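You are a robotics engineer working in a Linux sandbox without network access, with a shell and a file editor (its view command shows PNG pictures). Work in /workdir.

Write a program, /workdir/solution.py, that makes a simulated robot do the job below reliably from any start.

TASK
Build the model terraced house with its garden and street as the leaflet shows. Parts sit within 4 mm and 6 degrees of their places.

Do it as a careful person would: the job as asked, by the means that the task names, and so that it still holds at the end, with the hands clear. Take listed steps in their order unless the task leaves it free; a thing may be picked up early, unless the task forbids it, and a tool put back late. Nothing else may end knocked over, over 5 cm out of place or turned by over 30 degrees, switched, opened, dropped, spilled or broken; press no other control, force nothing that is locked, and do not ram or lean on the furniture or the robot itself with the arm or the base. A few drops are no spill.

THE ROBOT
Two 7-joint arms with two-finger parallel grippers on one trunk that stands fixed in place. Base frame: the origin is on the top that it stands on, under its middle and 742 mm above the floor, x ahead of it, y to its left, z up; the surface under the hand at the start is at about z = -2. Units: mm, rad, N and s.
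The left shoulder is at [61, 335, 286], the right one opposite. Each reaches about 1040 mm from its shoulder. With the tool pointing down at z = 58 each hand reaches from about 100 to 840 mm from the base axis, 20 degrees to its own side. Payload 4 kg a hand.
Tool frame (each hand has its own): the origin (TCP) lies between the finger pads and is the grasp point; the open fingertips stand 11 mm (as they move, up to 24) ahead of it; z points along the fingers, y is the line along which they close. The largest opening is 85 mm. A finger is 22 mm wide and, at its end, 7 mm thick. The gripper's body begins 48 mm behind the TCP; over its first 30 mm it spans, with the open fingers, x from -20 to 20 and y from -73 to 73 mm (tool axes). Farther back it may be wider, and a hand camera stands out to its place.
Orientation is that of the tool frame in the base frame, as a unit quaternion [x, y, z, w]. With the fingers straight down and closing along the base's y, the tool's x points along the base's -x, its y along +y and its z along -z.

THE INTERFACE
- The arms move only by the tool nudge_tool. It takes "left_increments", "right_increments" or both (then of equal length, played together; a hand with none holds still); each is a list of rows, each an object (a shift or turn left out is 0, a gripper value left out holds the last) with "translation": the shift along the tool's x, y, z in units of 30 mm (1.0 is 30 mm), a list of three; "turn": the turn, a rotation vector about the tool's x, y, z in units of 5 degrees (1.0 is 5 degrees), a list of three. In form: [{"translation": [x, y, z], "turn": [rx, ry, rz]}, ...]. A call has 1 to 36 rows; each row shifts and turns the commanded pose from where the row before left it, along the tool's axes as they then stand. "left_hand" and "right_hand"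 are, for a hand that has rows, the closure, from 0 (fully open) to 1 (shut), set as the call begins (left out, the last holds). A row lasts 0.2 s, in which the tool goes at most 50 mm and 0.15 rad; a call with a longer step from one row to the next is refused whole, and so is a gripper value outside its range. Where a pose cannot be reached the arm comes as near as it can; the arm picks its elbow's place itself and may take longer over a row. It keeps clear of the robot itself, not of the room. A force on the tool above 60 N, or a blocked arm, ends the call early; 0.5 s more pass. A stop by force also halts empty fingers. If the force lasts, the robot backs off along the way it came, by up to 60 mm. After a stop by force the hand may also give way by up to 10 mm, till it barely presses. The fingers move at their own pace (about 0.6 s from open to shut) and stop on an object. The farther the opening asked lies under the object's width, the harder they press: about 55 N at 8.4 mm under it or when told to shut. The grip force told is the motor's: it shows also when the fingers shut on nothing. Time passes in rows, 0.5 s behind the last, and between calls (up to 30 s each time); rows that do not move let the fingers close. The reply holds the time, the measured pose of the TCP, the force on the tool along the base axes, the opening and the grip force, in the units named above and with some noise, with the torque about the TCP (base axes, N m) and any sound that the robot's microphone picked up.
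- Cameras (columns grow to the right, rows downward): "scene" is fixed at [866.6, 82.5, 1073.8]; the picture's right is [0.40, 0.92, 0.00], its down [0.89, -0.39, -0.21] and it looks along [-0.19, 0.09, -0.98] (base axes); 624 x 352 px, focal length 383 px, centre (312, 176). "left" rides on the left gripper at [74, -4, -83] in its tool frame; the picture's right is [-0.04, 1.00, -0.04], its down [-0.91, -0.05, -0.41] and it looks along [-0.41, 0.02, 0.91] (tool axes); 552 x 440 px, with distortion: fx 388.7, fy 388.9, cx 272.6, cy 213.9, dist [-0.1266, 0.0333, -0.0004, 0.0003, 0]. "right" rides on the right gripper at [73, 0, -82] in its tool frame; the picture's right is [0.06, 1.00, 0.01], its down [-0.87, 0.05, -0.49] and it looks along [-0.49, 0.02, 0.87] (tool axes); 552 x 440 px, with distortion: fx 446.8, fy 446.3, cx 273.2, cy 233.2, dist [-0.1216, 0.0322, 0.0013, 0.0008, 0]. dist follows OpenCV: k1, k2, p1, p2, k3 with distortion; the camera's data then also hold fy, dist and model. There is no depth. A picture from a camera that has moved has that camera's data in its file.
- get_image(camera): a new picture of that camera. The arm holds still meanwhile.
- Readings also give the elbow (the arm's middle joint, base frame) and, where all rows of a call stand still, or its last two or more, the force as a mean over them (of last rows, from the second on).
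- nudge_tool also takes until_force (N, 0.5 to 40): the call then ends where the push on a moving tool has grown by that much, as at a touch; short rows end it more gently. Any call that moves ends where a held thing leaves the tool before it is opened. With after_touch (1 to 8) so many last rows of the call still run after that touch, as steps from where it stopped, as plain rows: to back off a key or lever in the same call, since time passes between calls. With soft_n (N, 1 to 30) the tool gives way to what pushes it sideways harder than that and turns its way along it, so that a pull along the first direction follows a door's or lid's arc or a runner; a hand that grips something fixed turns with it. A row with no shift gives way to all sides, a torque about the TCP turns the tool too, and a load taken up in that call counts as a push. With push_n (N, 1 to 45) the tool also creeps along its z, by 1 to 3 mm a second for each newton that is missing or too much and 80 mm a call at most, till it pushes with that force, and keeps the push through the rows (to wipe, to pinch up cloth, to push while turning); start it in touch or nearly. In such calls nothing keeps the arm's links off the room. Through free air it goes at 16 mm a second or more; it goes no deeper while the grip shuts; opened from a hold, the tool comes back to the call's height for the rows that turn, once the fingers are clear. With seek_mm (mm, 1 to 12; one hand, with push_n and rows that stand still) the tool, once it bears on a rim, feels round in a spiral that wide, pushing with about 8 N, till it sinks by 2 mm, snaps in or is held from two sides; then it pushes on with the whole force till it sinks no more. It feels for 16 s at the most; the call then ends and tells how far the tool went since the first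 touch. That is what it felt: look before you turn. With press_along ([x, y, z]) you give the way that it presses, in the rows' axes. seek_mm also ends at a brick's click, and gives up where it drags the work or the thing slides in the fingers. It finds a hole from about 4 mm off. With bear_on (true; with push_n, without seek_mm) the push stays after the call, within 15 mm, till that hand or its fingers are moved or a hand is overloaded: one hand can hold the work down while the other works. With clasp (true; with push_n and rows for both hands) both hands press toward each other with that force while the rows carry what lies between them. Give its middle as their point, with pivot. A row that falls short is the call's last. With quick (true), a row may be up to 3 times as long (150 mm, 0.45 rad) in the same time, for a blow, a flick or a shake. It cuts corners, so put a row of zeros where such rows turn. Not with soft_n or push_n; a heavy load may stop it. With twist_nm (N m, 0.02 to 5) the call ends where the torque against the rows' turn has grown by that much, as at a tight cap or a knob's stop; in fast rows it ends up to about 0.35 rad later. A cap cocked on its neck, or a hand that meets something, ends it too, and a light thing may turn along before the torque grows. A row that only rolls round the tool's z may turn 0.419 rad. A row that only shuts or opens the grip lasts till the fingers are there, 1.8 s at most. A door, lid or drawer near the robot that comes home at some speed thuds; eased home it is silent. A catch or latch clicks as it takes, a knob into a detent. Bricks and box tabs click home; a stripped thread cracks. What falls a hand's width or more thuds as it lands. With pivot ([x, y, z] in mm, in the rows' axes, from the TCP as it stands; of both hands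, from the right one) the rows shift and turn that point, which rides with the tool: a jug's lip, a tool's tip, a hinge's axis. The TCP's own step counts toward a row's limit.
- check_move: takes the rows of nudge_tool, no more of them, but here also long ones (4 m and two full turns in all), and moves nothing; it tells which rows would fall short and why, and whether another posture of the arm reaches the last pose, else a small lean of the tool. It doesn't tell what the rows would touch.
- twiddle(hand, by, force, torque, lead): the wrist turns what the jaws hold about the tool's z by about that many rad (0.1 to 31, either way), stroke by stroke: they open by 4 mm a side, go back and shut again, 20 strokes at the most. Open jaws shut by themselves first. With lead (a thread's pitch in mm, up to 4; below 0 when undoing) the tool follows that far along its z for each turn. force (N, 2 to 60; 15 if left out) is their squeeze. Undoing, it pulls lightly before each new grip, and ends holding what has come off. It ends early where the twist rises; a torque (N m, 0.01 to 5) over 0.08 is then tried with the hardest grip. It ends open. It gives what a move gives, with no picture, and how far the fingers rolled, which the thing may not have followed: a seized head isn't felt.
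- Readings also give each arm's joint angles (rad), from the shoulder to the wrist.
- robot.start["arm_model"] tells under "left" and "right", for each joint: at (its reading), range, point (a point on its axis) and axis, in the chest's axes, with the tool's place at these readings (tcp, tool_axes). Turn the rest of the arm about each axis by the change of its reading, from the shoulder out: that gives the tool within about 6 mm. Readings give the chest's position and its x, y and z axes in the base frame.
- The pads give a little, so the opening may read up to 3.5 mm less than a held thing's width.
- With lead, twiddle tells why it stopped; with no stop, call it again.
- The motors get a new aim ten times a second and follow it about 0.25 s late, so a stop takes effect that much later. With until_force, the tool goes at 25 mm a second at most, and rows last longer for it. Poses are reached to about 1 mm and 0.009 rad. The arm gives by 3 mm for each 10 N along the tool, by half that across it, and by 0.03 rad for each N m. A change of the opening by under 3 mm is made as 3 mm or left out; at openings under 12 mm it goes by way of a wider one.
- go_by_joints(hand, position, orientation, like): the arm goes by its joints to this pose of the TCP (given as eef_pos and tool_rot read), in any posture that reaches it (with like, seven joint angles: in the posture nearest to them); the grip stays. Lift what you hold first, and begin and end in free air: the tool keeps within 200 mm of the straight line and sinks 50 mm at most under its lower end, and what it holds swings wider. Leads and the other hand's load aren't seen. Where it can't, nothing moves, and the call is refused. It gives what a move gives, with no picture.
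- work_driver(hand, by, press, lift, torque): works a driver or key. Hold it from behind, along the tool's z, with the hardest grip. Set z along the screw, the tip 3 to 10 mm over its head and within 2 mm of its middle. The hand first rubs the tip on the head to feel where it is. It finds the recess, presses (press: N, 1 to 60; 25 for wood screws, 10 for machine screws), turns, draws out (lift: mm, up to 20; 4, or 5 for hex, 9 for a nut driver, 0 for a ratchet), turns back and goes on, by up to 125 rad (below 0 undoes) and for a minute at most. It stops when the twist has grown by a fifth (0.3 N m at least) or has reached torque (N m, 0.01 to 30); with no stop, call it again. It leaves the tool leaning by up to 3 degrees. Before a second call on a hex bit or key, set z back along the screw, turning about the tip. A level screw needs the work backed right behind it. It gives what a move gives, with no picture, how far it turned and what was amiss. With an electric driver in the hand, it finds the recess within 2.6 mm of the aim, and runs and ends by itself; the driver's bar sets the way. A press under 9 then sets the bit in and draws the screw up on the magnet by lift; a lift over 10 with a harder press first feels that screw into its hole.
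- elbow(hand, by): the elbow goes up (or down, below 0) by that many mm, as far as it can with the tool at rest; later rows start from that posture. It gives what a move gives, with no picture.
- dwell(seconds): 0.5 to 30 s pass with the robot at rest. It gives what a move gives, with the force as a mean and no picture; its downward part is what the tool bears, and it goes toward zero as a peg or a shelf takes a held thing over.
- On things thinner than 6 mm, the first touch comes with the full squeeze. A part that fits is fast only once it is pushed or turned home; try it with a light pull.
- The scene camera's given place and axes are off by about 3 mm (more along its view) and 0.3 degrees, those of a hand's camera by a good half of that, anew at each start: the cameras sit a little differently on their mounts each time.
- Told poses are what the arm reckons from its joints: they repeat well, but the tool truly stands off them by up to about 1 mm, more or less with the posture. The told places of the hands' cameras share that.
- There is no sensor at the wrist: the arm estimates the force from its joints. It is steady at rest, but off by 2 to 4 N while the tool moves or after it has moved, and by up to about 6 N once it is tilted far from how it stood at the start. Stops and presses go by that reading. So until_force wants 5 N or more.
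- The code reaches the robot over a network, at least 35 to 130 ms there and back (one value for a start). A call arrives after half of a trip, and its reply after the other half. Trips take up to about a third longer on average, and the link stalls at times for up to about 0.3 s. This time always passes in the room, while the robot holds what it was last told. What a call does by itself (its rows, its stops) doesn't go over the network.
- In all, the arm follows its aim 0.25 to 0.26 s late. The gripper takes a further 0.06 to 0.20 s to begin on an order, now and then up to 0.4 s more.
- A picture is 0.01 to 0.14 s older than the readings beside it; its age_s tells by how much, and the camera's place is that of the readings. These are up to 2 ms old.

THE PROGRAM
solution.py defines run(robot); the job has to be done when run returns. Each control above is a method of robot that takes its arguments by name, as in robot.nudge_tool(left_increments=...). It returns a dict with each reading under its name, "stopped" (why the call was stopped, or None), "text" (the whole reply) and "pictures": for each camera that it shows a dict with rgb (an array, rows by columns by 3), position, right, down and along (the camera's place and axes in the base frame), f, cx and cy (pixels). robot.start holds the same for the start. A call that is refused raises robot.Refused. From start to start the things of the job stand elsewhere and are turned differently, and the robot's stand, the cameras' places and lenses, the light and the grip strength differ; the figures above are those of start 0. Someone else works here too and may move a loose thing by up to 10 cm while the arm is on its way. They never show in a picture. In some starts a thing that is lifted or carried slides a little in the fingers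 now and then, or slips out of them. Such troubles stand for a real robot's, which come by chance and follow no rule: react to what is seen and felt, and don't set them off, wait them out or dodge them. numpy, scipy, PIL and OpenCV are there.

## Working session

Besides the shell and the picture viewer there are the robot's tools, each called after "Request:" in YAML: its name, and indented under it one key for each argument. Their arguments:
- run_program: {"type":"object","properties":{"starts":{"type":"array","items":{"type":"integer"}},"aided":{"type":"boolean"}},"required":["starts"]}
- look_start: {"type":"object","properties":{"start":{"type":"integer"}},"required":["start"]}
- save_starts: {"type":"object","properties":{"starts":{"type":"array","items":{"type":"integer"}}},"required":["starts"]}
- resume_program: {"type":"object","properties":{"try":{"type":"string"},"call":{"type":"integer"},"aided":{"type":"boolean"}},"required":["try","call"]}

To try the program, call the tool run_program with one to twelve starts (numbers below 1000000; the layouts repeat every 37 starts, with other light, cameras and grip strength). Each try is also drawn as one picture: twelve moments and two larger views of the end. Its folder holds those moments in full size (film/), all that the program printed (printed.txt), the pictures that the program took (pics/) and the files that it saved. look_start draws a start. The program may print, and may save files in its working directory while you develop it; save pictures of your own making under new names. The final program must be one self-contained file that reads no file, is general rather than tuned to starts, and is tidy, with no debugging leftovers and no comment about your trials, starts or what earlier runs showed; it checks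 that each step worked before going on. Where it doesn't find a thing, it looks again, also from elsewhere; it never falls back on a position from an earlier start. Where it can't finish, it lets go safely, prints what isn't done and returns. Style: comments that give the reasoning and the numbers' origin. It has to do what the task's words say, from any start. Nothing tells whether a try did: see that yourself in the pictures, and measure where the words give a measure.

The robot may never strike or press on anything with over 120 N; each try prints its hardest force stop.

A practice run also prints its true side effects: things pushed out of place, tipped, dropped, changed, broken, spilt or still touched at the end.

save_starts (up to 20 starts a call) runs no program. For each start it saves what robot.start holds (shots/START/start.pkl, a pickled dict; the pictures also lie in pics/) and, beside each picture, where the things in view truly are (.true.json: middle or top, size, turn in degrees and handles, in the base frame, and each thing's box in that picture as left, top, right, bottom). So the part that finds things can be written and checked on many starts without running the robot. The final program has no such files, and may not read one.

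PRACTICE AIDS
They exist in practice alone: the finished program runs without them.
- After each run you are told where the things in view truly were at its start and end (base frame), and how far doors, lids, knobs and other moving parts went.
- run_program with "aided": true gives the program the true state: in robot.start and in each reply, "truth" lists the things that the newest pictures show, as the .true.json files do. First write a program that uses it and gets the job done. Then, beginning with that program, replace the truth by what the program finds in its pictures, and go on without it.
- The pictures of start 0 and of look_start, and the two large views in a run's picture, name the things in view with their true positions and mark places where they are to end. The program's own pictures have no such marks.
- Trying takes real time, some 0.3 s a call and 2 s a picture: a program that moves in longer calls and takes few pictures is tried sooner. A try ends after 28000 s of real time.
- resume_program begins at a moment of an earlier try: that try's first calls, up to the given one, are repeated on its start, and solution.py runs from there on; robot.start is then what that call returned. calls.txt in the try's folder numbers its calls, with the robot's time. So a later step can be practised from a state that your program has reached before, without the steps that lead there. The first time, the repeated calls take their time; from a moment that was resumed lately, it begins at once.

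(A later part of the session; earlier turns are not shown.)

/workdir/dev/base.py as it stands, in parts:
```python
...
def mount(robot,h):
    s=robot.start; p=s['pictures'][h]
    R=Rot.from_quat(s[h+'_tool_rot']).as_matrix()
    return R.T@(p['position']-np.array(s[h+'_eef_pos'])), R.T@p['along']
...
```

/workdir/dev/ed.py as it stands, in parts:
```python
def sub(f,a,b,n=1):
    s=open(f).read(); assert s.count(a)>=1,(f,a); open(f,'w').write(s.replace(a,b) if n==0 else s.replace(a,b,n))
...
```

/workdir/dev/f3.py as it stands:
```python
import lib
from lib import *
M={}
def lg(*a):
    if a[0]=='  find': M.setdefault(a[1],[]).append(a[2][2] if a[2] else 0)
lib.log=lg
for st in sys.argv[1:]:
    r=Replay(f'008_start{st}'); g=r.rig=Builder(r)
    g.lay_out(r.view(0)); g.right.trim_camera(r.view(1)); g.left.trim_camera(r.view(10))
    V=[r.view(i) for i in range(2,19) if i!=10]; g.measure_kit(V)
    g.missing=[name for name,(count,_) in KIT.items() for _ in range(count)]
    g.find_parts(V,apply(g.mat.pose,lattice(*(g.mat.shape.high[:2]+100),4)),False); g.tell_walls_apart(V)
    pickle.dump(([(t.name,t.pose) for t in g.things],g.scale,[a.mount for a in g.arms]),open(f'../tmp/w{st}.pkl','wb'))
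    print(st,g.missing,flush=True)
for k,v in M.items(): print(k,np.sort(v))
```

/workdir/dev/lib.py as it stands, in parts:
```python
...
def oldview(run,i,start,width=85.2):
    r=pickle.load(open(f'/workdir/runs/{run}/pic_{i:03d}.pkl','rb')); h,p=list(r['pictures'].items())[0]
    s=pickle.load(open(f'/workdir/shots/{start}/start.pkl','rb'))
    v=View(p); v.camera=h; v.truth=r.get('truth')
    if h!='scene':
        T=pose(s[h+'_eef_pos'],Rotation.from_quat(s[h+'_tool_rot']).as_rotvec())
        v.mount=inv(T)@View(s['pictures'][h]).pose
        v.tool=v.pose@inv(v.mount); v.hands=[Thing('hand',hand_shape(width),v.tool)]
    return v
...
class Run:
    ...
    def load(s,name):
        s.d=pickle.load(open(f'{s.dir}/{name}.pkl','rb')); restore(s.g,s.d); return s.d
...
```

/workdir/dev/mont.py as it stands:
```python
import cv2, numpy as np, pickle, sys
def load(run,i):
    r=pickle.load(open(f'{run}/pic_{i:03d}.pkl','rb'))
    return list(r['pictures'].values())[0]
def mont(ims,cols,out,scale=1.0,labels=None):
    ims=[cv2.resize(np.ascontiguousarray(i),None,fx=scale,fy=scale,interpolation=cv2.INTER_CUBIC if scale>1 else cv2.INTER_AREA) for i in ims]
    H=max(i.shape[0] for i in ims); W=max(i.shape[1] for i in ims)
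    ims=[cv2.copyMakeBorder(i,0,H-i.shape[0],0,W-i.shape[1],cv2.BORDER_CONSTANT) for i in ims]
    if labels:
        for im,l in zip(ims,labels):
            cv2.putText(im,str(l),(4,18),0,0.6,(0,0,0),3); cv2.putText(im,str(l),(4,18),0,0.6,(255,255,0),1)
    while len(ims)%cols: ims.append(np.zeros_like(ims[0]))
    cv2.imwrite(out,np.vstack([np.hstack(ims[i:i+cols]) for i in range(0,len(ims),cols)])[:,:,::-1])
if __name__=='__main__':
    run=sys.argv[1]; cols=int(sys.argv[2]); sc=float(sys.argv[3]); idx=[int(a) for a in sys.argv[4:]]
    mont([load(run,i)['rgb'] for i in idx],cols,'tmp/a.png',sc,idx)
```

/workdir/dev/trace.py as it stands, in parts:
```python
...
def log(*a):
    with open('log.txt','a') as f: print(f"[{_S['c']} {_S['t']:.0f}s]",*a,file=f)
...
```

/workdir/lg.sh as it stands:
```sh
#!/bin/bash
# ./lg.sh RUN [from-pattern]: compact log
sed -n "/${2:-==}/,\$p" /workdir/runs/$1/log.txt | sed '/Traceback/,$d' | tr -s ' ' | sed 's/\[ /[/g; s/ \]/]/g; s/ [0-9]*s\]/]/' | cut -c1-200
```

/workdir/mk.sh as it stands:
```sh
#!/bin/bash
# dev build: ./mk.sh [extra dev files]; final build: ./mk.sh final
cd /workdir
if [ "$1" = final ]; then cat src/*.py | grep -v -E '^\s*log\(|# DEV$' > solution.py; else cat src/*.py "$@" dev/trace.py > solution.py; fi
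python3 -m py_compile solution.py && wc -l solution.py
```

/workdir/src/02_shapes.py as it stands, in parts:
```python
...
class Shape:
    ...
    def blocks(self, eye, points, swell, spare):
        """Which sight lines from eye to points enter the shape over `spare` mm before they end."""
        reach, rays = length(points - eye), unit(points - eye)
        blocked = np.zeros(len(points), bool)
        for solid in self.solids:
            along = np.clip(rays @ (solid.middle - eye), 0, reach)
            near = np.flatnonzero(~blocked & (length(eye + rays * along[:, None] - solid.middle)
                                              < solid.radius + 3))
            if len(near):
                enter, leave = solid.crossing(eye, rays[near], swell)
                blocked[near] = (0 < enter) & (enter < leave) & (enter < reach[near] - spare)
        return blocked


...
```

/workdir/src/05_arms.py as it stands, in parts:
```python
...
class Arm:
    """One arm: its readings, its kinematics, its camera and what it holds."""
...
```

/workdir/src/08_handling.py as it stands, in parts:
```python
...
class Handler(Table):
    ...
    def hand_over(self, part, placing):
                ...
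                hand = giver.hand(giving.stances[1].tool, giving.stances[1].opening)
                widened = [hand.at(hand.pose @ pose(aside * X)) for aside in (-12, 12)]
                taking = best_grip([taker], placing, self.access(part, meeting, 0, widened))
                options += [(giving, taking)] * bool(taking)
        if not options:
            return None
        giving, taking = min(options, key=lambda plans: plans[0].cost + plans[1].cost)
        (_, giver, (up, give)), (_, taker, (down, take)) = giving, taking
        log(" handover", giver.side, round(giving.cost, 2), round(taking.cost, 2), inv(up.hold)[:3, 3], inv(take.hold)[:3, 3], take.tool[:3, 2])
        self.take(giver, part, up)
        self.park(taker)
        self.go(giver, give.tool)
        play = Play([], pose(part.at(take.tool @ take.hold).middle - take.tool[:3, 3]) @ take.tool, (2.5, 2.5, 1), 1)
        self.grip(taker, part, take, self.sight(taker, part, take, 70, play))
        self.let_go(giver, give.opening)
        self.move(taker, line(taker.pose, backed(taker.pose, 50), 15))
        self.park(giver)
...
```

```bash
cd /workdir/dev && python3 - <<'E'
from lib import *
for f in sorted(glob.glob('/workdir/shots/*/start.pkl'))+sorted(glob.glob('/workdir/runs/008*/start.pkl')):
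    s=pickle.load(open(f,'rb'))
    print(f.split('/')[-2],*[(Arm(h,s).mount[:3,3],round(float(np.degrees(np.arcsin(-Arm(h,s).mount[0,2]))),1)) for h in ('left','right')])
E
cat ed.py
```

```text
0 (array([ 73.1 ,  -4.95, -82.38]), 24.2) (array([ 72.38,   0.75, -81.02]), 29.4)
1 (array([ 71.88,  -2.07, -81.67]), 27.8) (array([ 72.35,   0.32, -79.85]), 21.8)
10 (array([ 74.62,   3.93, -83.57]), 28.3) (array([ 76.51,  -3.59, -80.18]), 26.2)
11 (array([ 76. ,  -2. , -82.9]), 27.1) (array([ 79.28,  -0.67, -83.82]), 25.6)
2 (array([ 75.08,   4.85, -81.84]), 20.8) (array([ 77.97,   1.76, -82.51]), 29.9)
3 (array([ 80.3 ,   4.23, -85.61]), 26.8) (array([ 73.4 ,   0.87, -80.9 ]), 26.8)
4 (array([ 77.68,   3.98, -79.62]), 21.8) (array([ 81.02,   0.92, -85.08]), 26.4)
5 (array([ 78.89,   1.97, -85.98]), 23.0) (array([ 82.81,  -3.45, -82.5 ]), 24.3)
6 (array([ 78.62,   3.97, -85.36]), 26.0) (array([ 77.95,  -3.46, -83.52]), 30.4)
7 (array([ 73.1 ,   2.25, -80.81]), 23.2) (array([ 76.  ,   0.58, -81.78]), 20.6)
8 (array([ 72.36,  -0.7 , -81.55]), 30.1) (array([ 75.02,   2.87, -82.26]), 21.3)
9 (array([ 75.79,  -5.37, -86.2 ]), 27.9) (array([ 73.39,   6.69, -81.01]), 29.8)
008_start37 (array([ 80.33,  -5.04, -80.46]), 29.8) (array([ 74.63,   3.42, -85.97]), 29.4)
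008_start38 (array([ 81.96,   5.06, -85.28]), 21.4) (array([ 73.46,   5.81, -82.24]), 21.1)
008_start39 (array([ 81.97,  -3.87, -83.35]), 26.9) (array([ 75.79,  -2.35, -81.01]), 21.2)
008_start40 (array([ 78.83,  -2.59, -84.07]), 29.2) (array([ 77.03,   0.1 , -83.67]), 25.9)
008_start41 (array([ 75.55,   4.64, -80.83]), 24.2) (array([ 83.78,  -1.63, -85.01]), 25.5)
008_start42 (array([ 72.6 ,  -0.58, -79.97]), 28.6) (array([ 78.98,  -1.18, -83.94]), 22.3)
008_start43 (array([ 76.5 ,  -3.19, -84.78]), 20.7) (array([ 74.75,   7.14, -85.63]), 21.1)
008_start44 (array([ 81.61,   1.43, -85.  ]), 22.0) (array([ 83.35,   1.58, -85.92]), 28.4)
008_start45 (array([ 76.49,   2.23, -86.45]), 23.0) (array([ 75.29,   0.22, -84.28]), 22.8)
008_start46 (array([ 76.67,  -5.96, -85.01]), 28.1) (array([ 74.48,   2.34, -81.52]), 23.4)
008_start47 (array([ 80.8 ,  -6.91, -84.75]), 21.3) (array([ 81.53,   3.25, -82.29]), 21.6)
008_start48 (array([ 78.78,   2.32, -80.68]), 28.3) (array([ 76.17,  -1.07, -79.55]), 26.0)
def sub(f,a,b,n=1):
    s=open(f).read(); assert s.count(a)>=1,(f,a); open(f,'w').write(s.replace(a,b) if n==0 else s.replace(a,b,n))
def cut(f,a,b,new):
    s=open(f).read(); i=s.index(a); j=s.index(b,i) if b else len(s); open(f,'w').write(s[:i]+new+s[j:])
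```

```bash
cd /workdir && python3 - <<'E'
import sys; sys.path.insert(0,'dev')
from ed import *
sub('src/02_shapes.py','''        """Which sight lines from eye to points enter the shape over `spare` mm before they end."""''','''        """Which sight lines from eye to points enter the shape over `spare` mm before they end. Their first
        30 mm do not count: that is the camera's own housing."""''')
sub('src/02_shapes.py','(0 < enter) & (enter < leave)','(30 < enter) & (enter < leave)')
E
./mk.sh; cd dev && python3 f3.py 39
```

```text
2063 solution.py
39 []
roof [1.12]
long wall [1.01 1.04 1.1  1.19]
plain wall [0.94 1.14 1.23 1.24]
bay window [1.06]
bay roof [0.94]
railing [1.01 1.07]
pillar box [1.13]
stack [0.95]
path [0.83]
tree [1.21]
lamp [1.15]
pot [0.98 1.13]
```

Request:
run_program:
  starts: [37,38,39,40]
  aided: true

```text
start 37: the program ran to its end; ended at 470 s after 301 calls; force stops 7, the hardest at 75 N; side effects: model path is still touched; picture: runs/019_start37/film.png
truly, at the start (base frame, mm): model house plot middle [550.0, 170.0, 77.0], turned 92.0 degrees; yard wall middle [582.0, -46.0, 38.0], turned -83.0 degrees; front door wall middle [542.0, -31.0, 38.0], turned 104.0 degrees; two window wall middle [455.0, -53.0, 38.0], turned -88.0 degrees; two window wall middle [670.0, -47.0, 38.0], turned 92.0 degrees; plain brick wall middle [602.0, -196.0, 38.0], turned -88.0 degrees; plain brick wall middle [674.0, -194.0, 38.0], turned 91.0 degrees; plain brick wall middle [459.0, -208.0, 38.0], turned -90.0 degrees; plain brick wall middle [509.0, -196.0, 38.0], turned -93.0 degrees; bay window middle [652.0, 384.0, 29.0], turned -177.0 degrees; bay roof middle [600.0, 341.0, 12.0], turned -134.0 degrees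; slate roof middle [443.0, 411.0, 49.0], turned 76.0 degrees; chimney stack middle [651.0, 515.0, 18.0], turned -149.0 degrees; chimney pot middle [635.0, -127.0, 16.0], turned 169.0 degrees; chimney pot middle [720.0, 243.0, 16.0], turned -144.0 degrees; tiled path middle [706.0, 531.0, 11.0], turned 171.0 degrees
truly, at the end (base frame, mm): model house plot middle [550.0, 170.0, 77.0], turned 92.0 degrees; yard wall middle [461.0, 168.0, 50.0], turned 91.0 degrees; front door wall middle [560.0, 170.0, 50.0], turned 92.0 degrees; two window wall middle [456.0, -53.0, 38.0], turned -88.0 degrees; two window wall middle [671.0, -48.0, 38.0], turned 92.0 degrees; plain brick wall middle [603.0, -196.0, 38.0], turned -88.0 degrees; plain brick wall middle [512.0, 100.0, 50.0], turned -178.0 degrees; plain brick wall middle [460.0, -209.0, 38.0], turned -90.0 degrees; bay window middle [652.0, 383.0, 29.0], turned -177.0 degrees; bay roof middle [601.0, 341.0, 12.0], turned -134.0 degrees; slate roof middle [444.0, 411.0, 49.0], turned 76.0 degrees; chimney stack middle [652.0, 515.0, 18.0], turned -149.0 degrees; tiled path middle [596.0, 138.0, 69.0], turned 92.0 degrees; garden railing middle [679.0, 326.0, 22.0], turned 147.0 degrees; garden railing middle [703.0, 466.0, 22.0], turned 129.0 degrees; street lamp middle [493.0, 545.0, 46.0], turned 91.0 degrees
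Not finished: there is no room to put the path down. Not in place: path, bay window, bay roof, plain wall, plain wall, window wall, window wall, roof, stack, pot, pot, railing, railing, tree, pillar box, lamp.
real 751 cpu 50 sim 470 pics 73

start 38: the program ran to its end; ended at 1693 s after 1193 calls; force stops 0; side effects: none; picture: runs/019_start38/film.png
truly, at the start (base frame, mm): model house plot middle [507.0, 91.0, 66.0], turned 99.0 degrees; yard wall middle [521.0, -133.0, 30.0], turned -104.0 degrees; front door wall middle [471.0, -132.0, 30.0], turned 85.0 degrees; two window wall middle [385.0, -143.0, 30.0], turned -92.0 degrees; two window wall middle [592.0, -130.0, 30.0], turned 73.0 degrees; plain brick wall middle [507.0, -277.0, 30.0], turned -110.0 degrees; plain brick wall middle [578.0, -284.0, 30.0], turned 90.0 degrees; plain brick wall middle [404.0, -274.0, 30.0], turned -97.0 degrees; plain brick wall middle [485.0, -256.0, 30.0], turned -106.0 degrees; bay window middle [632.0, 256.0, 21.0], turned -75.0 degrees; bay roof middle [582.0, 316.0, 4.0], turned 75.0 degrees; slate roof middle [393.0, 324.0, 39.0], turned -148.0 degrees; chimney stack middle [516.0, 361.0, 11.0], turned -59.0 degrees; chimney pot middle [507.0, -54.0, 8.0], turned 32.0 degrees; chimney pot middle [662.0, 33.0, 8.0], turned -74.0 degrees; tiled path middle [649.0, 525.0, -3.0], turned -179.0 degrees
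truly, at the end (base frame, mm): model house plot middle [508.0, 91.0, 66.0], turned 99.0 degrees; front door wall middle [517.0, 92.0, 41.0], turned 99.0 degrees; two window wall middle [518.0, 92.0, 102.0], turned 99.0 degrees; bay window middle [529.0, 119.0, 32.0], turned 99.0 degrees; bay roof middle [529.0, 119.0, 59.0], turned 99.0 degrees; slate roof middle [472.0, 87.0, 168.0], turned 99.0 degrees; chimney stack middle [481.0, 25.0, 188.0], turned -81.0 degrees; chimney pot middle [471.0, 23.0, 208.0], turned 125.0 degrees; chimney pot middle [491.0, 26.0, 208.0], turned -65.0 degrees; tiled path middle [547.0, 64.0, 15.0], turned -81.0 degrees; garden railing middle [565.0, 118.0, 25.0], turned -81.0 degrees; garden railing middle [580.0, 23.0, 25.0], turned 99.0 degrees; street lamp middle [587.0, 162.0, 49.0], turned 151.0 degrees; pillar box middle [609.0, 27.0, 28.0], turned -47.0 degrees; garden tree middle [535.0, 192.0, 43.0], turned -120.0 degrees; small blue t-shirt middle [204.0, 563.0, 24.0], its own corners (two of the hem, then the upper outer ends) [[208.0, 642.0, -7.0], [209.0, 569.0, -7.0], [101.0, 524.0, -7.0], [286.0, 610.0, -7.0]], the middle of its top edge [173.0, 482.0, -3.0], 21% lying open
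The house is built.
real 2220 cpu 154 sim 1693 pics 295

start 39: the program ran to its end; ended at 1778 s after 1325 calls; force stops 0; side effects: none; picture: runs/019_start39/film.png
truly, at the start (base frame, mm): model house plot middle [524.0, 168.0, 74.0], turned 91.0 degrees; yard wall middle [541.0, -29.0, 37.0], turned -87.0 degrees; front door wall middle [610.0, -39.0, 37.0], turned 97.0 degrees; two window wall middle [477.0, -33.0, 37.0], turned -93.0 degrees; two window wall middle [665.0, -37.0, 37.0], turned 93.0 degrees; plain brick wall middle [580.0, -185.0, 37.0], turned -90.0 degrees; plain brick wall middle [673.0, -167.0, 37.0], turned -87.0 degrees; plain brick wall middle [492.0, -166.0, 37.0], turned -103.0 degrees; plain brick wall middle [537.0, -175.0, 37.0], turned -87.0 degrees; bay window middle [605.0, 344.0, 28.0], turned 59.0 degrees; bay roof middle [431.0, 558.0, 12.0], turned 164.0 degrees; slate roof middle [471.0, 396.0, 48.0], turned 177.0 degrees; chimney stack middle [619.0, 554.0, 18.0], turned -100.0 degrees; chimney pot middle [714.0, 63.0, 16.0], turned 93.0 degrees; chimney pot middle [642.0, -73.0, 16.0], turned 110.0 degrees; tiled path middle [538.0, 629.0, 4.0], turned -88.0 degrees
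truly, at the end (base frame, mm): model house plot middle [523.0, 169.0, 74.0], turned 91.0 degrees; front door wall middle [533.0, 169.0, 49.0], turned 91.0 degrees; two window wall middle [533.0, 169.0, 110.0], turned 91.0 degrees; bay window middle [548.0, 195.0, 40.0], turned 90.0 degrees; bay roof middle [548.0, 195.0, 67.0], turned 90.0 degrees; slate roof middle [485.0, 167.0, 176.0], turned 90.0 degrees; chimney stack middle [485.0, 103.0, 197.0], turned -90.0 degrees; chimney pot middle [495.0, 104.0, 217.0], turned 42.0 degrees; chimney pot middle [631.0, -86.0, 13.0], turned 140.0 degrees; tiled path middle [558.0, 137.0, 23.0], turned -90.0 degrees; garden railing middle [632.0, 462.0, 21.0], turned -39.0 degrees; garden railing middle [682.0, 260.0, 21.0], turned 65.0 degrees; street lamp middle [485.0, 565.0, 45.0], turned 151.0 degrees; pillar box middle [563.0, 492.0, 25.0], turned -152.0 degrees; garden tree middle [365.0, 494.0, 32.0], turned -131.0 degrees; house parts board middle [568.0, 177.0, 8.0], turned 93.0 degrees
Not finished: no pot is to be found. Not in place: pot, railing, railing, tree, pillar box, lamp.
real 2034 cpu 156 sim 1778 pics 311

start 40: the program ran to its end; ended at 1665 s after 1115 calls; force stops 0; side effects: none; picture: runs/019_start40/film.png
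truly, at the start (base frame, mm): model house plot middle [565.0, 85.0, 71.0], turned 89.0 degrees; yard wall middle [451.0, -131.0, 34.0], turned -87.0 degrees; front door wall middle [589.0, -126.0, 34.0], turned 92.0 degrees; two window wall middle [671.0, -132.0, 34.0], turned -90.0 degrees; two window wall middle [532.0, -133.0, 34.0], turned -90.0 degrees; plain brick wall middle [586.0, -263.0, 34.0], turned -104.0 degrees; plain brick wall middle [672.0, -274.0, 34.0], turned -90.0 degrees; plain brick wall middle [437.0, -268.0, 34.0], turned -82.0 degrees; plain brick wall middle [520.0, -287.0, 34.0], turned -78.0 degrees; bay window middle [711.0, 147.0, 24.0], turned -68.0 degrees; bay roof middle [696.0, 309.0, 8.0], turned -119.0 degrees; slate roof middle [499.0, 316.0, 44.0], turned 132.0 degrees; chimney stack middle [607.0, 400.0, 14.0], turned -121.0 degrees; chimney pot middle [561.0, -78.0, 11.0], turned 70.0 degrees; chimney pot middle [617.0, 247.0, 11.0], turned -109.0 degrees; tiled path middle [609.0, 480.0, 7.0], turned -15.0 degrees
truly, at the end (base frame, mm): model house plot middle [566.0, 87.0, 71.0], turned 89.0 degrees; front door wall middle [575.0, 87.0, 45.0], turned 89.0 degrees; two window wall middle [576.0, 87.0, 108.0], turned 89.0 degrees; plain brick wall middle [528.0, 154.0, 108.0], turned 179.0 degrees; plain brick wall middle [528.0, 155.0, 45.0], turned 179.0 degrees; bay window middle [590.0, 112.0, 36.0], turned 90.0 degrees; bay roof middle [591.0, 112.0, 63.0], turned 89.0 degrees; slate roof middle [529.0, 85.0, 175.0], turned 89.0 degrees; chimney stack middle [528.0, 20.0, 196.0], turned -91.0 degrees; chimney pot middle [518.0, 21.0, 216.0], turned -110.0 degrees; chimney pot middle [538.0, 20.0, 216.0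], turned -127.0 degrees; tiled path middle [600.0, 54.0, 19.0], turned -91.0 degrees; garden railing middle [626.0, 4.0, 29.0], turned 90.0 degrees; garden railing middle [627.0, 105.0, 29.0], turned -91.0 degrees; street lamp middle [656.0, 145.0, 53.0], turned 107.0 degrees; pillar box middle [655.0, 4.0, 32.0], turned 59.0 degrees
The house is built.
real 2167 cpu 151 sim 1665 pics 257
```

View /workdir/runs/019_start38/film.png

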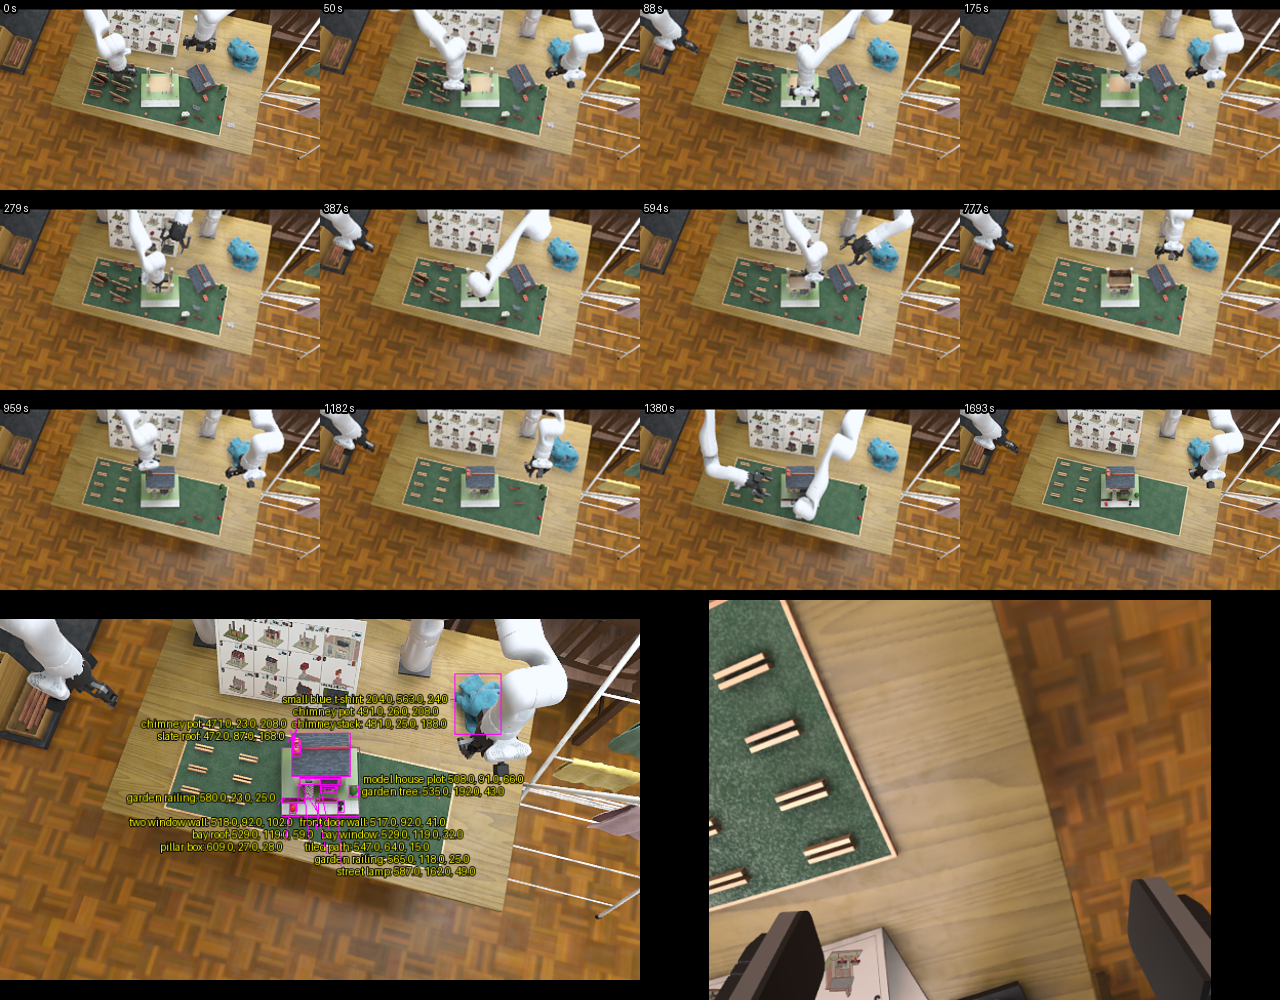

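```bash
cd /workdir; ./lg.sh 019_start37 '== path' | head -70
```

```text
[243] == path
[247] review path 1.0 1.15 [0.46 -0.02 0.03] 57
[247] plan left [706.16 531.2 11.08] w 26 tip [0. -8.36 2.06] cost 0.15 0.28 z [-0.09 -0. -1.]
[252] hover 58 1.41 [-0.1 -1.71 0.] [-0. -0. -0.08]
[255] ground -0.3
[257] shut 25.6 25.7 [0.15 0.57 -0.15]
[262] watch -1.44 [180.8 -313.16 146.1]
[265] measure 59 part [2.35 -0.15 11.23] [-0.01 0.4 0.] host [-0.36 0.96 -0.05] -0.16 side [-0.85 -1.83 -0.] m [0.46 0.03 0.6 0.38]
[268] measure 61 part [2.39 0.2 26.55] [-0.04 1.46 -0.] host [-0.22 -0.12 0.] 0.09 side [-1.24 -1.62 0.27] m [0.59 0.04 0.56 0.38]
[271] measure 63 part [-0.31 -0.64 29.14] [0.06 -2.23 -0.01] host [0.01 0.38 0.02] 0.07 side [-1.5 -0.91 0.11] m [0.61 0. 0.46 0.39]
[274] measure 65 part [0.49 1.02 32.82] [0.06 -2.17 0.01] host [0.15 -0.53 -0.12] -0.12 side [-1.35 -0.96 -0.28] m [0.59 0. 0.46 0.39]
[279] off [2.42 0.69 17.86] [0.35 0.29 0.38]
[280] lower 32.7 left 32.7 [1.7 -0.6 -1.6] [0. 0.]
[284] measure 67 part [1.14 -0.04 33.53] [0.03 -0.91 -0.] host [0.38 0.05 0.03] 0.02 side [-1.56 -0.61 -0.45] m [0.59 0. 0.44 0.4]
[287] measure 69 part [-2.71 1. 35.99] [0.12 -3.24 -0.01] host [0.01 -0.39 0.08] -0.01 side [-1.61 -0.93 -0.38] m [0.65 0. 0.43 0.4]
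[290] measure 71 part [-2.04 -0.06 36.74] [0.19 -5.69 -0.01] host [0.06 0.19 -0.03] 0.03 side [-1. -1.23 0.26] m [0.64 0.03 0.45 0.4]
[295] off [-0.04 0.71 22.83] [0.05 0.21 0.13]
[296] lower 37.7 left 37.7 [1.4 -1.1 -2.6] [0. 0.]
[300] MISHAP row 1 steps farther than a row can; nothing moved
[300] MISHAP there is no room to put the path down
[300] MISHAP there is no room to put the path down
[300] MISHAP there is no room to put the path down
[300] MISHAP there is no room to put the path down
[300] MISHAP there is no room to put the path down
```

```bash
cd /workdir/dev && cat sn.py me.py && python3 sn.py 019_start37 -r 70 59 61
```

```text
# python3 dev/sn.py RUN [-r radius] idx...  : overlay of the fitted things at a measure
from lib import *
args=sys.argv[2:]; R=None
if args[0]=='-r': R=float(args[1]); args=args[2:]
r=Run(sys.argv[1]); ims=[]
for i in map(int,args):
    s=pickle.load(open(f'{r.dir}/snap_{i:03d}.pkl','rb'))
    for n,p in s['views']:
        v=r.view(n); v.pose=p
        for t,(_,q) in zip(r.g.things,s['things']): t.pose=q
        T=[r.g.things[k] for k in s['drawn']]
        c=Thing('c',Shape([(box(R,R,R),'wood')]),T[0].pose) if R else Thing('c',Shape([(T[0].shape.corners*(1.25,1,1.2)-(0,0,20),'wood')]),T[0].pose)
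        ims.append(overlay(v,T,r.g.things,crop=c,size=600))
mont(ims,2,'/workdir/tmp/a.png')
# offline re-measure: python3 dev/me.py RUN first idx...
from lib import *
import lib
r=Run(sys.argv[1]); g=r.g; ims=[]; idx=list(map(int,sys.argv[2:]))
grip=r.view(idx[0]).arm.grip
for i in idx:
    s=r.view(i+1); o=r.view(i); a=o.arm; a.grip=grip; V={a:o,g.other(a):s}; g.picture=V.get
    p=a.load; place=LEAFLET[len(g.built)]; host=g.host(place); foot=p.shape.corners[p.shape.corners[:,2]<.1]
    t0=time.time(); g.measure(a,host,apply(raised(g.goal(place),g.depth(place)+2),foot))
    print('   off',apply(inv(g.goal(place)),p.pose[:3,3])-g.depth(place)*Z,((turn_between(g.goal(place),p.pose)[2]/DEG+90)%180-90).round(2),round(time.time()-t0,1))
    ims+=[overlay(v,[p,host],g.things,crop=Thing('c',Shape([(p.shape.corners*(1.25,1,1.2)-(0,0,20),'wood')]),p.pose),size=600) for v in (o,s)]
mont(ims[-4:],2,'/workdir/tmp/a.png')
```

View /workdir/tmp/a.png

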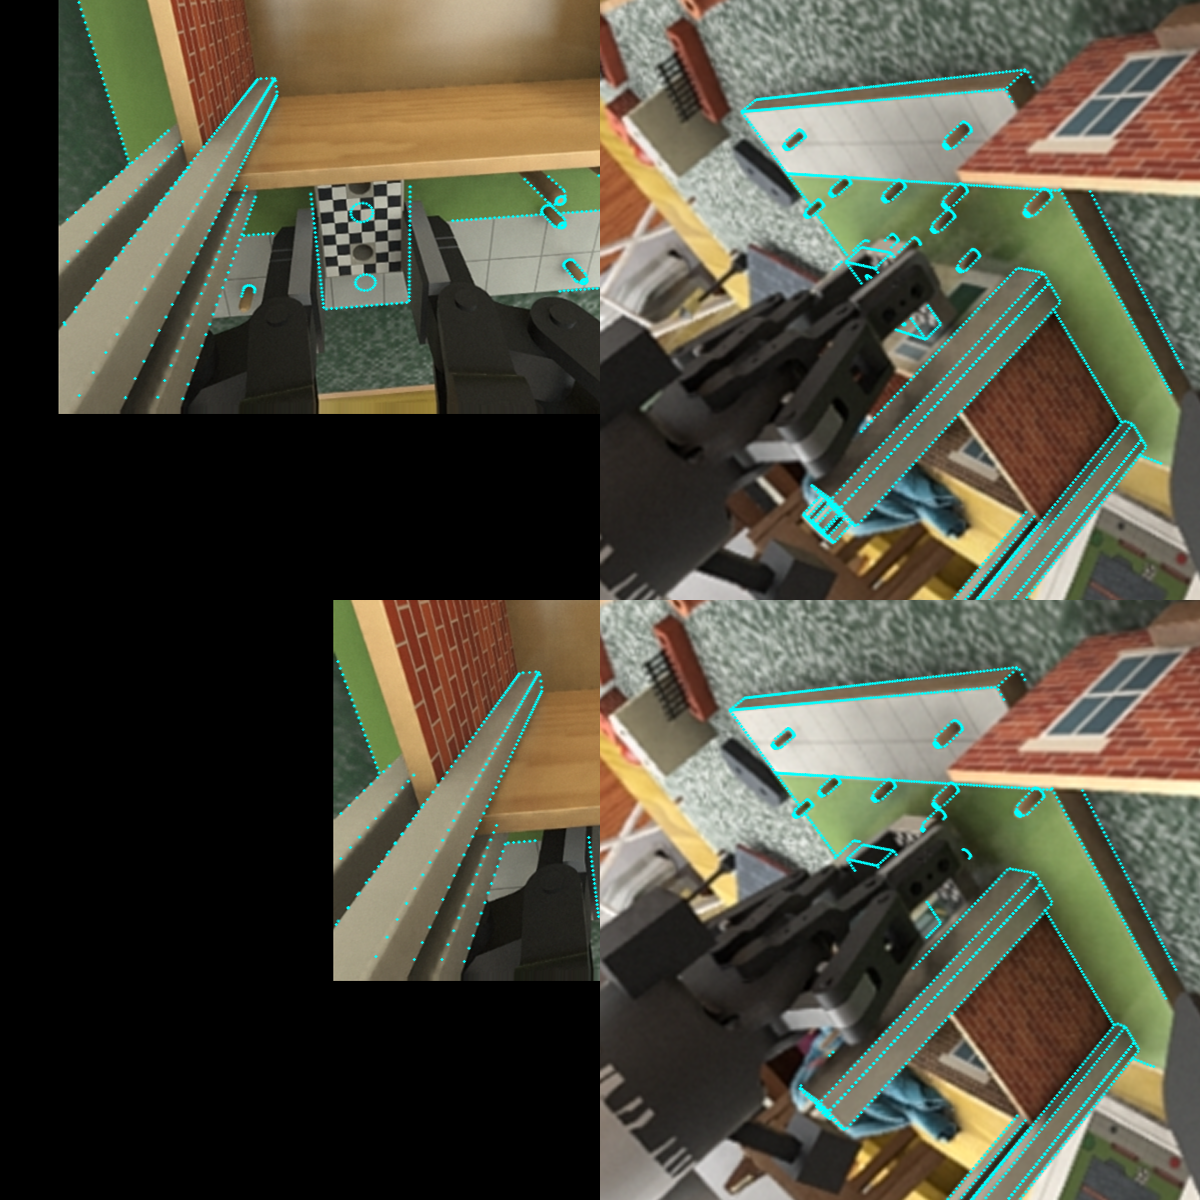

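```bash
cd /workdir && ./lg.sh 019_start39 '== stack' | cut -c1-170 | head -60
```

```text
[558] == stack
[562] review stack 1.0 0.99 [0.65 -0.19 -0.15] 127
[562] plan left [619.17 553.59 18.12] w 38 tip [0. 0. 2.68] cost 0.0 0.0 z [0. 0. -1.]
[567] hover 128 1.01 [-0.17 -1.28 0.] [0. 0. 0.05]
[570] shut 37.7 37.8 [-0.2 -0.21 -0.23]
[575] watch -1.34 [-209.8 -209.8 119.87]
[578] measure 129 part [-0.13 1.61 -1.74] [-0.36 -0. 0.] host [0.32 -0.9 -0.52] 0.23 side [-1.75 -2.9 0.36] m [0.7 0.32 0.58 0.5]
[581] measure 131 part [-0.04 1.67 -1.94] [-0.46 -0.01 0.] host [0.07 0.15 -0.34] 0.03 side [-1.74 -2.82 0.17] m [0.7 0.29 0.61 0.5]
[585] off [-0.17 0.1 0.46] [0.19 0.16 0.09]
[587] lower 36.5 left 0.7 [0.9 0.3 1.] [-0.5 -0.5]
[591] in place stack 133 0.94 [-0.26 -0.02 -0.43]
[595] == pot
[599] review pot 0.5 1.14 [-0.31 0.57 0.15] 135
[599] plan right [642.66 -73.06 15.75] w 14 tip [0. 0. 2.95] cost 0.0 0.23 z [0. 0. -1.]
[604] hover 136 0.96 [-1.3 0.09 0.] [0. 0. 0.55]
[607] shut 13.3 13.8 [0.34 0.57 0.08]
[608] MISHAP the pot has slipped out
[634] find pot (array([630.87, -86.39, 13.36]), array([-0.99, 0.12, 0.01]), 0.8)
[634] walls []
[636] == pot
[640] review pot 0.5 1.1 [-0.16 -0.66 -0.15] 143
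[640] plan left [714.83 63.26 15.75] w 14 tip [-5.22 0. 3.95] cost 0.14 0.31 z [0.26 -0.04 -0.97]
[645] hover 144 1.1 [-0. -0.13 0.] [0. 0. 1.06]
[648] ground -0.27
[650] shut 13.3 13.8 [0.45 -0.37 -0.11]
[656] watch -1.59 [-296.7 0. 119.87]
[659] measure 145 part [-1.35 0.36 -1.02] [0.21 -0.86 -1.06] host [-0.06 -0.67 -0.27] -0.06 side [-3.74 0.64 -1.53] m [0.26 0.11 0.63 0.54]
[662] measure 147 part [-1.46 0.12 -1.33] [-0.62 -0.94 -0.05] host [-0.26 -0.1 -0.2] 0.01 side [-3.89 0.49 -1.79] m [0.27 0.2 0.65 0.53]
[665] measure 149 part [-1.45 0.19 -1.49] [-0.23 -1.34 1.82] host [0.01 -0.2 0.03] -0.05 side [-4.16 0.31 -1.67] m [0.23 0.01 0.64 0.55]
[668] measure 151 part [-1.36 0.41 -1.43] [0.1 -1.46 -0.05] host [-0.15 0.33 -0.01] 0.1 side [-4.1 0.63 -1.7] m [0.27 0.09 0.65 0.55]
[669] off [-0.12 0.35 0.23] [0.09 -0.04 0.12]
[671] lower 13.6 left 0.7 [-0.2 -2. 0.3] [0.6 -0.4]
[673] measure 153 part [2.12 -0.14 -1.8] [-1.37 -12.7 -0.39] host [-0.13 0. -0.01] -0.17 side [-4.19 0.58 -1.61] m [0.29 0.01 0.66 0.55]
[677] measure 155 part [-1.87 0.28 -1.27] [0.01 -1.3 0.79] host [-0.88 -0.04 0.05] -0.3 side [-4.05 0.52 -2.1] m [0.35 0.24 0.73 0.52]
[680] measure 157 part [-1.34 0.25 -1.71] [-0.86 -2.92 1.58] host [0.56 -0.11 -0.04] 0.11 side [-3.61 0.31 -1.94] m [0.25 0.1 0.65 0.53]
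[683] measure 159 part [-1.61 0.12 -1.54] [-0.6 -1.42 1.31] host [-0.2 -0.01 -0.15] -0.03 side [-3.87 0.23 -2.08] m [0.3 0.12 0.63 0.53]
[685] off [-0.22 0.17 -0.27] [-0.09 0.15 0.19]
[686] lower 13.1 left 0.8 [-1.2 -0.2 1.6] [0.4 -0.2]
[688] measure 161 part [1.67 -0.19 -2.46] [-1.99 -12.34 1.62] host [-0.27 0.12 -0.04] -0.16 side [-4.29 0.21 -1.93] m [0.31 0.04 0.65 0.54]
[692] in place pot 163 0.86 [0.13 -0.1 0.51]
[696] == pot
[700] review pot 0.97 0.47 [0.02 -0.18 -0.63] 165
[720] find pot (array([631. , -86.41, 13.22]), array([-0.99, 0.16, 0.]), 0.71)
[720] walls []
[726] review pot 0.97 0.62 [-0.07 -0.01 0.21] 171
[746] find pot (array([630.89, -86.46, 13.32]), array([-0.97, 0.23, -0.02]), 0.74)
[746] walls []
[752] review pot 0.95 0.45 [0.39 0.07 -0.12] 177
[772] find pot (array([632.59, -84.74, 12.33]), array([0., 0., 1.]), 0.53)
[772] walls []
[792] find pot (array([632.3 , -84.54, 14.41]), array([0., 0., 1.]), 0.47)
[792] walls []
[856] find pot (array([632.27, -84.35, 12.18]), array([0., 0., 1.]), 0.43)
[856] walls []
[935] find pot (array([260.88, 706.87, 4.82]), array([-0.94, 0.26, 0.23]), 0.45)
[935] walls []
[935] MISHAP no pot is to be found
[935] == pot
[1013] find pot (array([632.81, -85.16, 14.87]), array([0., 0., 1.]), 0.41)
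[1013] walls []
```

```bash
cd /workdir && cat > sm.py <<'E'
# python3 sm.py RUN... : one line a step
import sys,re,glob
num=lambda s:[float(x) for x in re.findall(r'-?\d+\.?\d*(?:e-?\d+)?',s)]
for run in sys.argv[1:]:
  for d in sorted(glob.glob(f'/workdir/runs/{run}')):
    print('#',d.split('/')[-1]); out=''
    for l in open(d+'/log.txt'):
        m=re.match(r'\[(\d+) (\d+)s\] *(.*)',l)
        if not m: continue
        c,t,l=m.groups()
        if l.startswith('=='):
            print(out); out=f'{c} {l[3:].replace(" wall","W")}:'; first=True
        elif l.startswith('review'): out+=' rv%s%.1f'%('' if l.split()[1] in out else l.split()[1],num(l)[1])
        elif l.startswith('plan'): n=num(l); out+=' %s w%d c%.1f/%.1f'%(l.split()[1][0].upper(),n[3],n[7],n[8])
        elif l.startswith('hover'): n=num(l); out+=' hv%.1f(%.1f)'%(n[1],(n[2]**2+n[3]**2)**.5)
        elif l.startswith('measure'):
            n=num(l); out+=' M%s'%(int(n[0]) if first else ''); first=False; last='(%.1f,%.1f,%.1f;%.0f° %d/%d %d/%d)'%(*n[1:4],sum(x*x for x in n[4:7])**.5,*[round(10*x) for x in n[-4:]])
        elif l.startswith('off'): out+=last
        elif l.startswith('lower'): out+=' lo%.1f'%num(l)[1]
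        elif l.startswith('in place'): n=num(l); out+=' ip%.2f'%n[1]
        elif l.startswith(('MISHAP','restage','handover','DOUBT')): out+=' '+l[:50]
        elif l.startswith('find') and out: out+=' F%s'%(num(l) or [0])[-1]
    print(out)
E
python3 sm.py '019_start38' '019_start40' 019_start39
```

```text
# 019_start38

87 plainW: rv1.1 R w4 c0.0/0.1 hv1.2(0.7) M23 M M(1.0,0.1,1.5;0° 5/5 6/5) lo0.6 ip1.03
127 plainW: rv1.1 R w4 c0.0/0.0 hv1.1(0.5) M33 M(-0.3,-0.0,0.3;0° 5/5 6/5) lo0.6 ip1.09
165 doorW: rv1.1 R w4 c0.0/0.3 hv1.0(0.5) M41 M(-0.1,0.5,0.5;0° 6/7 5/5) lo0.4 ip0.96
200 yardW: rv1.1 R w4 c0.0/0.0 hv1.1(0.1) M49 M(0.1,-0.0,1.9;0° 7/6 6/5) lo1.3 ip1.05
236 path: rv1.3 L w24 c0.1/0.1 hv1.4(1.0) M57 M M(-0.7,0.5,-0.5;0° 5/2 6/4) lo-0.2 ip1.00
278 bay window: rv0.9 L w45 c0.1/1.6 hv1.1(1.3) M67 M(0.3,0.0,1.9;0° 5/4 6/5) lo0.5 ip1.01
313 bay roof: rv1.2 L w49 c0.1/1.7 hv1.2(2.0) M75 M(-0.3,-0.1,-0.2;0° 8/0 6/4) lo0.4 ip1.01
349 plainW: rv1.1 R w4 c0.2/0.1 hv1.1(0.6) M83 M(0.5,0.1,1.4;1° 6/6 5/5) lo0.2 ip1.13
388 plainW: rv1.1 R w4 c0.0/0.0 hv1.2(0.4) M91 M(0.9,0.2,1.0;0° 5/5 5/4) lo0.1 ip1.15
423 windowW: rv1.1 R w4 c0.0/0.0 hv1.2(0.8) M99 M(-0.1,1.0,0.6;0° 7/7 5/4) lo0.8 ip1.04
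460 windowW: rv1.0 R w4 c0.0/0.0 hv1.1(0.3) M107 M(0.1,-0.3,1.2;0° 8/6 5/4) lo0.8 ip1.02
495 roof: rv1.1 L w6 c0.3/0.0 hv1.1(0.6) M115 M M M(-0.1,-0.1,-0.8;0° 7/5 3/3) lo1.2 ip1.07
536 stack: rv1.1 L w38 c0.0/0.0 hv1.1(1.0) M127 M(-0.2,0.1,0.7;1° 7/4 6/6) lo1.3 ip1.01
569 pot: rv1.2 L w14 c0.0/0.2 hv1.0(2.0) M135 M M(-1.7,-0.2,0.9;2° 2/0 7/6) lo1.1 M ip0.83
608 pot: rv1.2 R w14 c0.0/0.2 hv1.0(0.3) M147 M M M(-0.8,-0.3,-1.2;5° 3/1 7/6) lo0.8 M ip0.74
651 railing: rv1.2 L w11 c0.1/0.2 hv1.2(2.5) MISHAP there is no clear way for the left arm lo1.1 F1.02
703 railing: rv1.2 L w11 c0.1/0.2 hv0.9(2.0) MISHAP there is no clear way for the left arm lo0.9 F1.05
754 railing: rv1.2 L w11 c0.2/0.4 hv1.3(2.1) MISHAP there is no clear way for the left arm lo0.6 F1.04
806 railing: rv1.1 L w11 c0.2/0.4 hv0.8(1.1) MISHAP there is no clear way for the left arm lo1.0 F1.06
857 railing: rv1.2 L w11 c0.1/0.7 hv0.8(0.7) M193 M M M(0.3,-1.9,0.7;1° 4/3 3/4) lo1.2 ip0.77
900 railing: rv1.2 L w64 c0.3/0.6 hv0.9(2.5) M205 M M M(-0.1,0.2,-1.3;2° 6/0 4/4) lo10.3 M M M(0.0,0.2,-1.4;2° 5/0 4/4) lo10.6 M M M M(-1.7,-0.3,-2.7;1° 6/0 4/4) lo9.2 M(-1.8,-0.2,-2.6;0° 5/0 4/4) lo9.0 M(-1.7,-0.3,-2.6;0° 5/0 4/4) lo9.0 M(-1.4,-0.2,-2.4;0° 6/0 4/4) lo9.6 M(-1.8,-0.3,-2.7;1° 5/0 5/4) lo9.3 M M M(-1.2,-0.3,-2.1;1° 6/0 4/4) lo9.9 M(-1.2,-0.2,-2.3;0° 5/0 4/4) lo9.5 M(-1.1,-0.3,-2.3;0° 5/0 4/4) lo9.3 M(-1.1,-0.2,-2.1;0° 5/0 4/4) lo9.5 M(-1.3,-0.2,-2.2;0° 5/0 4/4) lo-1.8 ip0.77
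1052 tree: rv0.9 L w28 c0.0/0.1 hv1.2(0.5) M253 M(0.3,0.0,0.8;3° 5/4 5/4) lo0.2 M ip1.06
1088 pillar box: rv1.0 L w19 c0.0/0.0 hv1.3(1.8) M263 M M(-0.3,0.7,2.1;6° 6/3 4/4) lo1.4 M ip0.96
1131 lamp: L w14 c0.1/0.2 hv1.6(1.9) M275 M M M(-0.5,-0.0,0.1;5° 5/0 4/4) lo1.2 M M M M(-0.6,-0.0,0.1;4° 4/0 4/4) lo0.9 M ip1.58
# 019_start40

87 plainW: rv1.1 R w4 c0.0/0.1 hv1.1(1.0) M23 M(-0.4,-0.1,-0.1;0° 5/6 5/4) lo0.1 ip0.88
123 plainW: rv1.1 R w4 c0.0/0.0 hv1.1(1.0) M31 M(1.7,0.1,-0.1;0° 4/4 4/5) lo-0.0 ip1.17
158 doorW: rv1.1 R w4 c0.0/0.3 hv1.2(1.1) M39 M(-0.1,-0.9,-0.8;0° 6/6 5/3) lo0.2 ip1.04
193 yardW: rv1.0 R w4 c0.0/0.0 hv1.1(0.8) M47 M(0.0,0.2,-0.8;0° 7/6 4/4) lo0.6 ip1.11
228 path: rv1.1 L w25 c0.1/0.4 hv1.3(1.6) M55 M M M(-0.1,0.1,-0.7;3° 6/2 6/4) lo0.7 ip0.89
271 bay window: rv1.0 L w46 c0.1/1.4 hv1.1(0.7) M67 M(-0.0,-0.1,0.9;0° 5/2 5/4) lo0.8 ip0.75
306 bay roof: rv1.1 L w50 c1.7/1.6 hv1.0(0.6) M75 M(-0.4,-0.0,-0.1;0° 7/1 4/5) lo0.6 ip0.86
340 plainW: rv0.9 R w4 c0.0/0.1 hv1.1(0.8) M83 M M M(-0.7,-0.1,-0.0;0° 5/5 5/4) lo0.3 ip1.24
383 plainW: rv1.1 R w4 c0.0/0.0 hv1.1(1.1) M95 M M(0.9,0.1,-0.4;0° 4/5 3/4) lo-0.4 ip1.06
421 windowW: rv1.1 L w4 c0.0/0.0 hv1.0(0.9) M105 M(0.1,0.2,1.0;0° 6/6 4/3) lo1.4 ip1.08
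459 windowW: rv1.1 R w4 c0.0/0.0 hv1.0(1.0) M113 M(0.0,0.3,-0.7;0° 6/6 4/4) lo-0.1 ip1.08
494 roof: rv1.0 L w6 c0.0/0.0 hv1.0(0.8) M121 M(-0.0,1.0,-1.1;0° 7/6 2/3) lo-0.4 ip1.07
531 stack: rv1.1 L w39 c0.0/0.0 hv1.1(1.6) M129 M(-0.1,0.5,-0.1;0° 7/1 6/6) lo1.2 ip0.96
565 pot: rv1.1 L w14 c0.0/0.2 hv1.0(0.9) M137 M M M(-1.4,-0.2,-0.1;0° 2/1 6/5) lo0.9 M ip0.87
606 pot: rv1.1 R w14 c0.0/0.2 hv1.0(1.5) M151 M M M(-2.0,0.6,-1.4;3° 3/2 7/5) lo0.7 M ip0.79
649 railing: rv1.2 L w12 c0.1/0.4 hv0.9(0.8) MISHAP there is no clear way for the left arm lo0.4 F1.0
701 railing: rv1.2 L w12 c0.1/0.5 hv1.3(1.2) MISHAP there is no clear way for the left arm lo0.0 F1.06
754 railing: rv1.2 L w12 c0.1/0.4 hv1.0(0.7) MISHAP there is no clear way for the left arm lo-0.4 F1.05
806 railing: rv1.2 L w12 c0.1/0.5 hv1.3(1.0) MISHAP there is no clear way for the left arm lo-0.2 F1.11
859 railing: rv1.2 L w12 c0.0/0.7 hv1.1(0.7) MISHAP there is no clear way for the left arm lo0.4 F1.05
911 railing: rv1.2 L w66 c0.1/0.8 hv0.8(0.8) M205 M(0.7,0.4,0.2;1° 4/4 4/4) lo0.6 ip0.68
947 railing: rv1.3 L w66 c0.1/0.5 hv0.8(1.1) M213 M(0.4,0.4,-0.3;1° 5/3 5/4) lo0.1 ip0.72
984 tree: rv1.0 L w28 c0.0/0.0 hv1.1(2.2) M221 M M(0.1,-2.4,0.6;1° 5/3 3/4) lo13.3 M(0.2,-1.6,0.7;1° 6/3 4/3) lo1.9 M ip1.11
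1031 pillar box: rv0.8 L w20 c0.0/0.0 hv1.0(1.5) M235 M M M(-0.9,0.2,0.1;4° 6/2 5/4) lo0.8 M ip0.84
1077 lamp: L w16 c0.0/0.0 hv1.0(1.2) M249 M(0.5,0.9,0.5;3° 4/4 5/3) lo0.1 M ip1.09
# 019_start39

87 plainW: rv1.0 L w4 c0.1/0.0 hv1.1(1.5) M23 M(-0.1,0.1,0.7;0° 5/5 6/5) lo0.8 ip0.83
122 plainW: rv1.1 R w4 c0.0/0.0 hv1.1(0.7) M31 M(-0.1,0.1,-0.4;0° 5/6 6/5) lo-0.0 ip1.08
158 doorW: rv1.0 L w4 c0.0/0.0 hv1.1(1.1) M39 M(-0.1,-0.7,-0.9;0° 7/6 6/4) lo0.4 ip0.78
194 yardW: rv1.0 L w4 c0.0/0.0 hv1.1(0.8) M47 M M M(-0.0,0.8,-2.7;0° 7/6 5/4) lo-1.1 ip1.03
240 path: rv1.1 L w25 c0.1/0.3 hv1.4(1.1) M59 M M(0.1,-0.0,0.1;0° 6/1 5/4) lo0.3 ip0.90
280 bay window: rv1.0 L w45 c0.1/1.5 hv1.1(1.3) M69 M(-1.3,-0.1,-0.8;0° 8/4 5/5) lo0.4 ip0.97
318 bay roof: rv1.1 restage [626.21 370.45   6.78] left hv1.1(0.8) lo-1.1 rv1.1 L w49 c0.1/1.7 hv0.8(1.1) M79 M(-0.9,0.0,0.1;1° 7/1 6/5) lo0.4 ip0.99
376 plainW: rv1.1 L w4 c0.1/0.0 hv1.0(1.1) M87 M(-0.2,0.0,-7.5;0° 6/6 5/4) lo0.8 ip0.95
411 plainW: rv1.0 R w4 c0.0/0.0 hv1.1(0.6) M95 M(0.1,0.1,-2.8;0° 5/6 6/4) lo-0.2 ip1.05
448 windowW: rv1.0 L w4 c0.0/0.0 hv1.0(0.8) M103 M(-0.0,0.5,0.1;0° 6/6 5/4) lo0.4 ip0.92
483 windowW: rv1.1 R w4 c0.0/0.1 hv1.0(1.0) M111 M(0.1,-0.3,0.5;0° 7/5 6/4) lo0.3 ip1.07
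520 roof: rv1.0 L w6 c0.0/0.0 hv1.1(1.4) M119 M M(-0.1,0.5,-1.9;0° 8/5 2/4) lo-0.4 ip0.91
558 stack: rv1.0 L w38 c0.0/0.0 hv1.0(1.3) M129 M(-0.0,1.7,-1.9;0° 7/3 6/5) lo0.7 ip0.94
595 pot: rv1.1 R w14 c0.0/0.2 hv1.0(1.3) MISHAP the pot has slipped out F0.8
636 pot: rv1.1 L w14 c0.1/0.3 hv1.1(0.1) M145 M M M(-1.4,0.4,-1.4;1° 3/1 6/6) lo0.7 M M M M(-1.6,0.1,-1.5;2° 3/1 6/5) lo0.8 M ip0.86
696 pot: rv0.5 F0.71 rv0.6 F0.74 rv0.5 F0.53 F0.47 F0.43 F0.45 MISHAP no pot is to be found
935 pot: F0.41 MISHAP no pot is to be found
1013 pot: F0.38 MISHAP no pot is to be found
1091 pot: F0.35 MISHAP no pot is to be found
1169 pot: F0.39 MISHAP no pot is to be found
1247 pot: F0.4 MISHAP no pot is to be found
```

```bash
cd /workdir/dev && python3 sn.py 019_start39 -r 25 147 153
```

```text
(no output)
```

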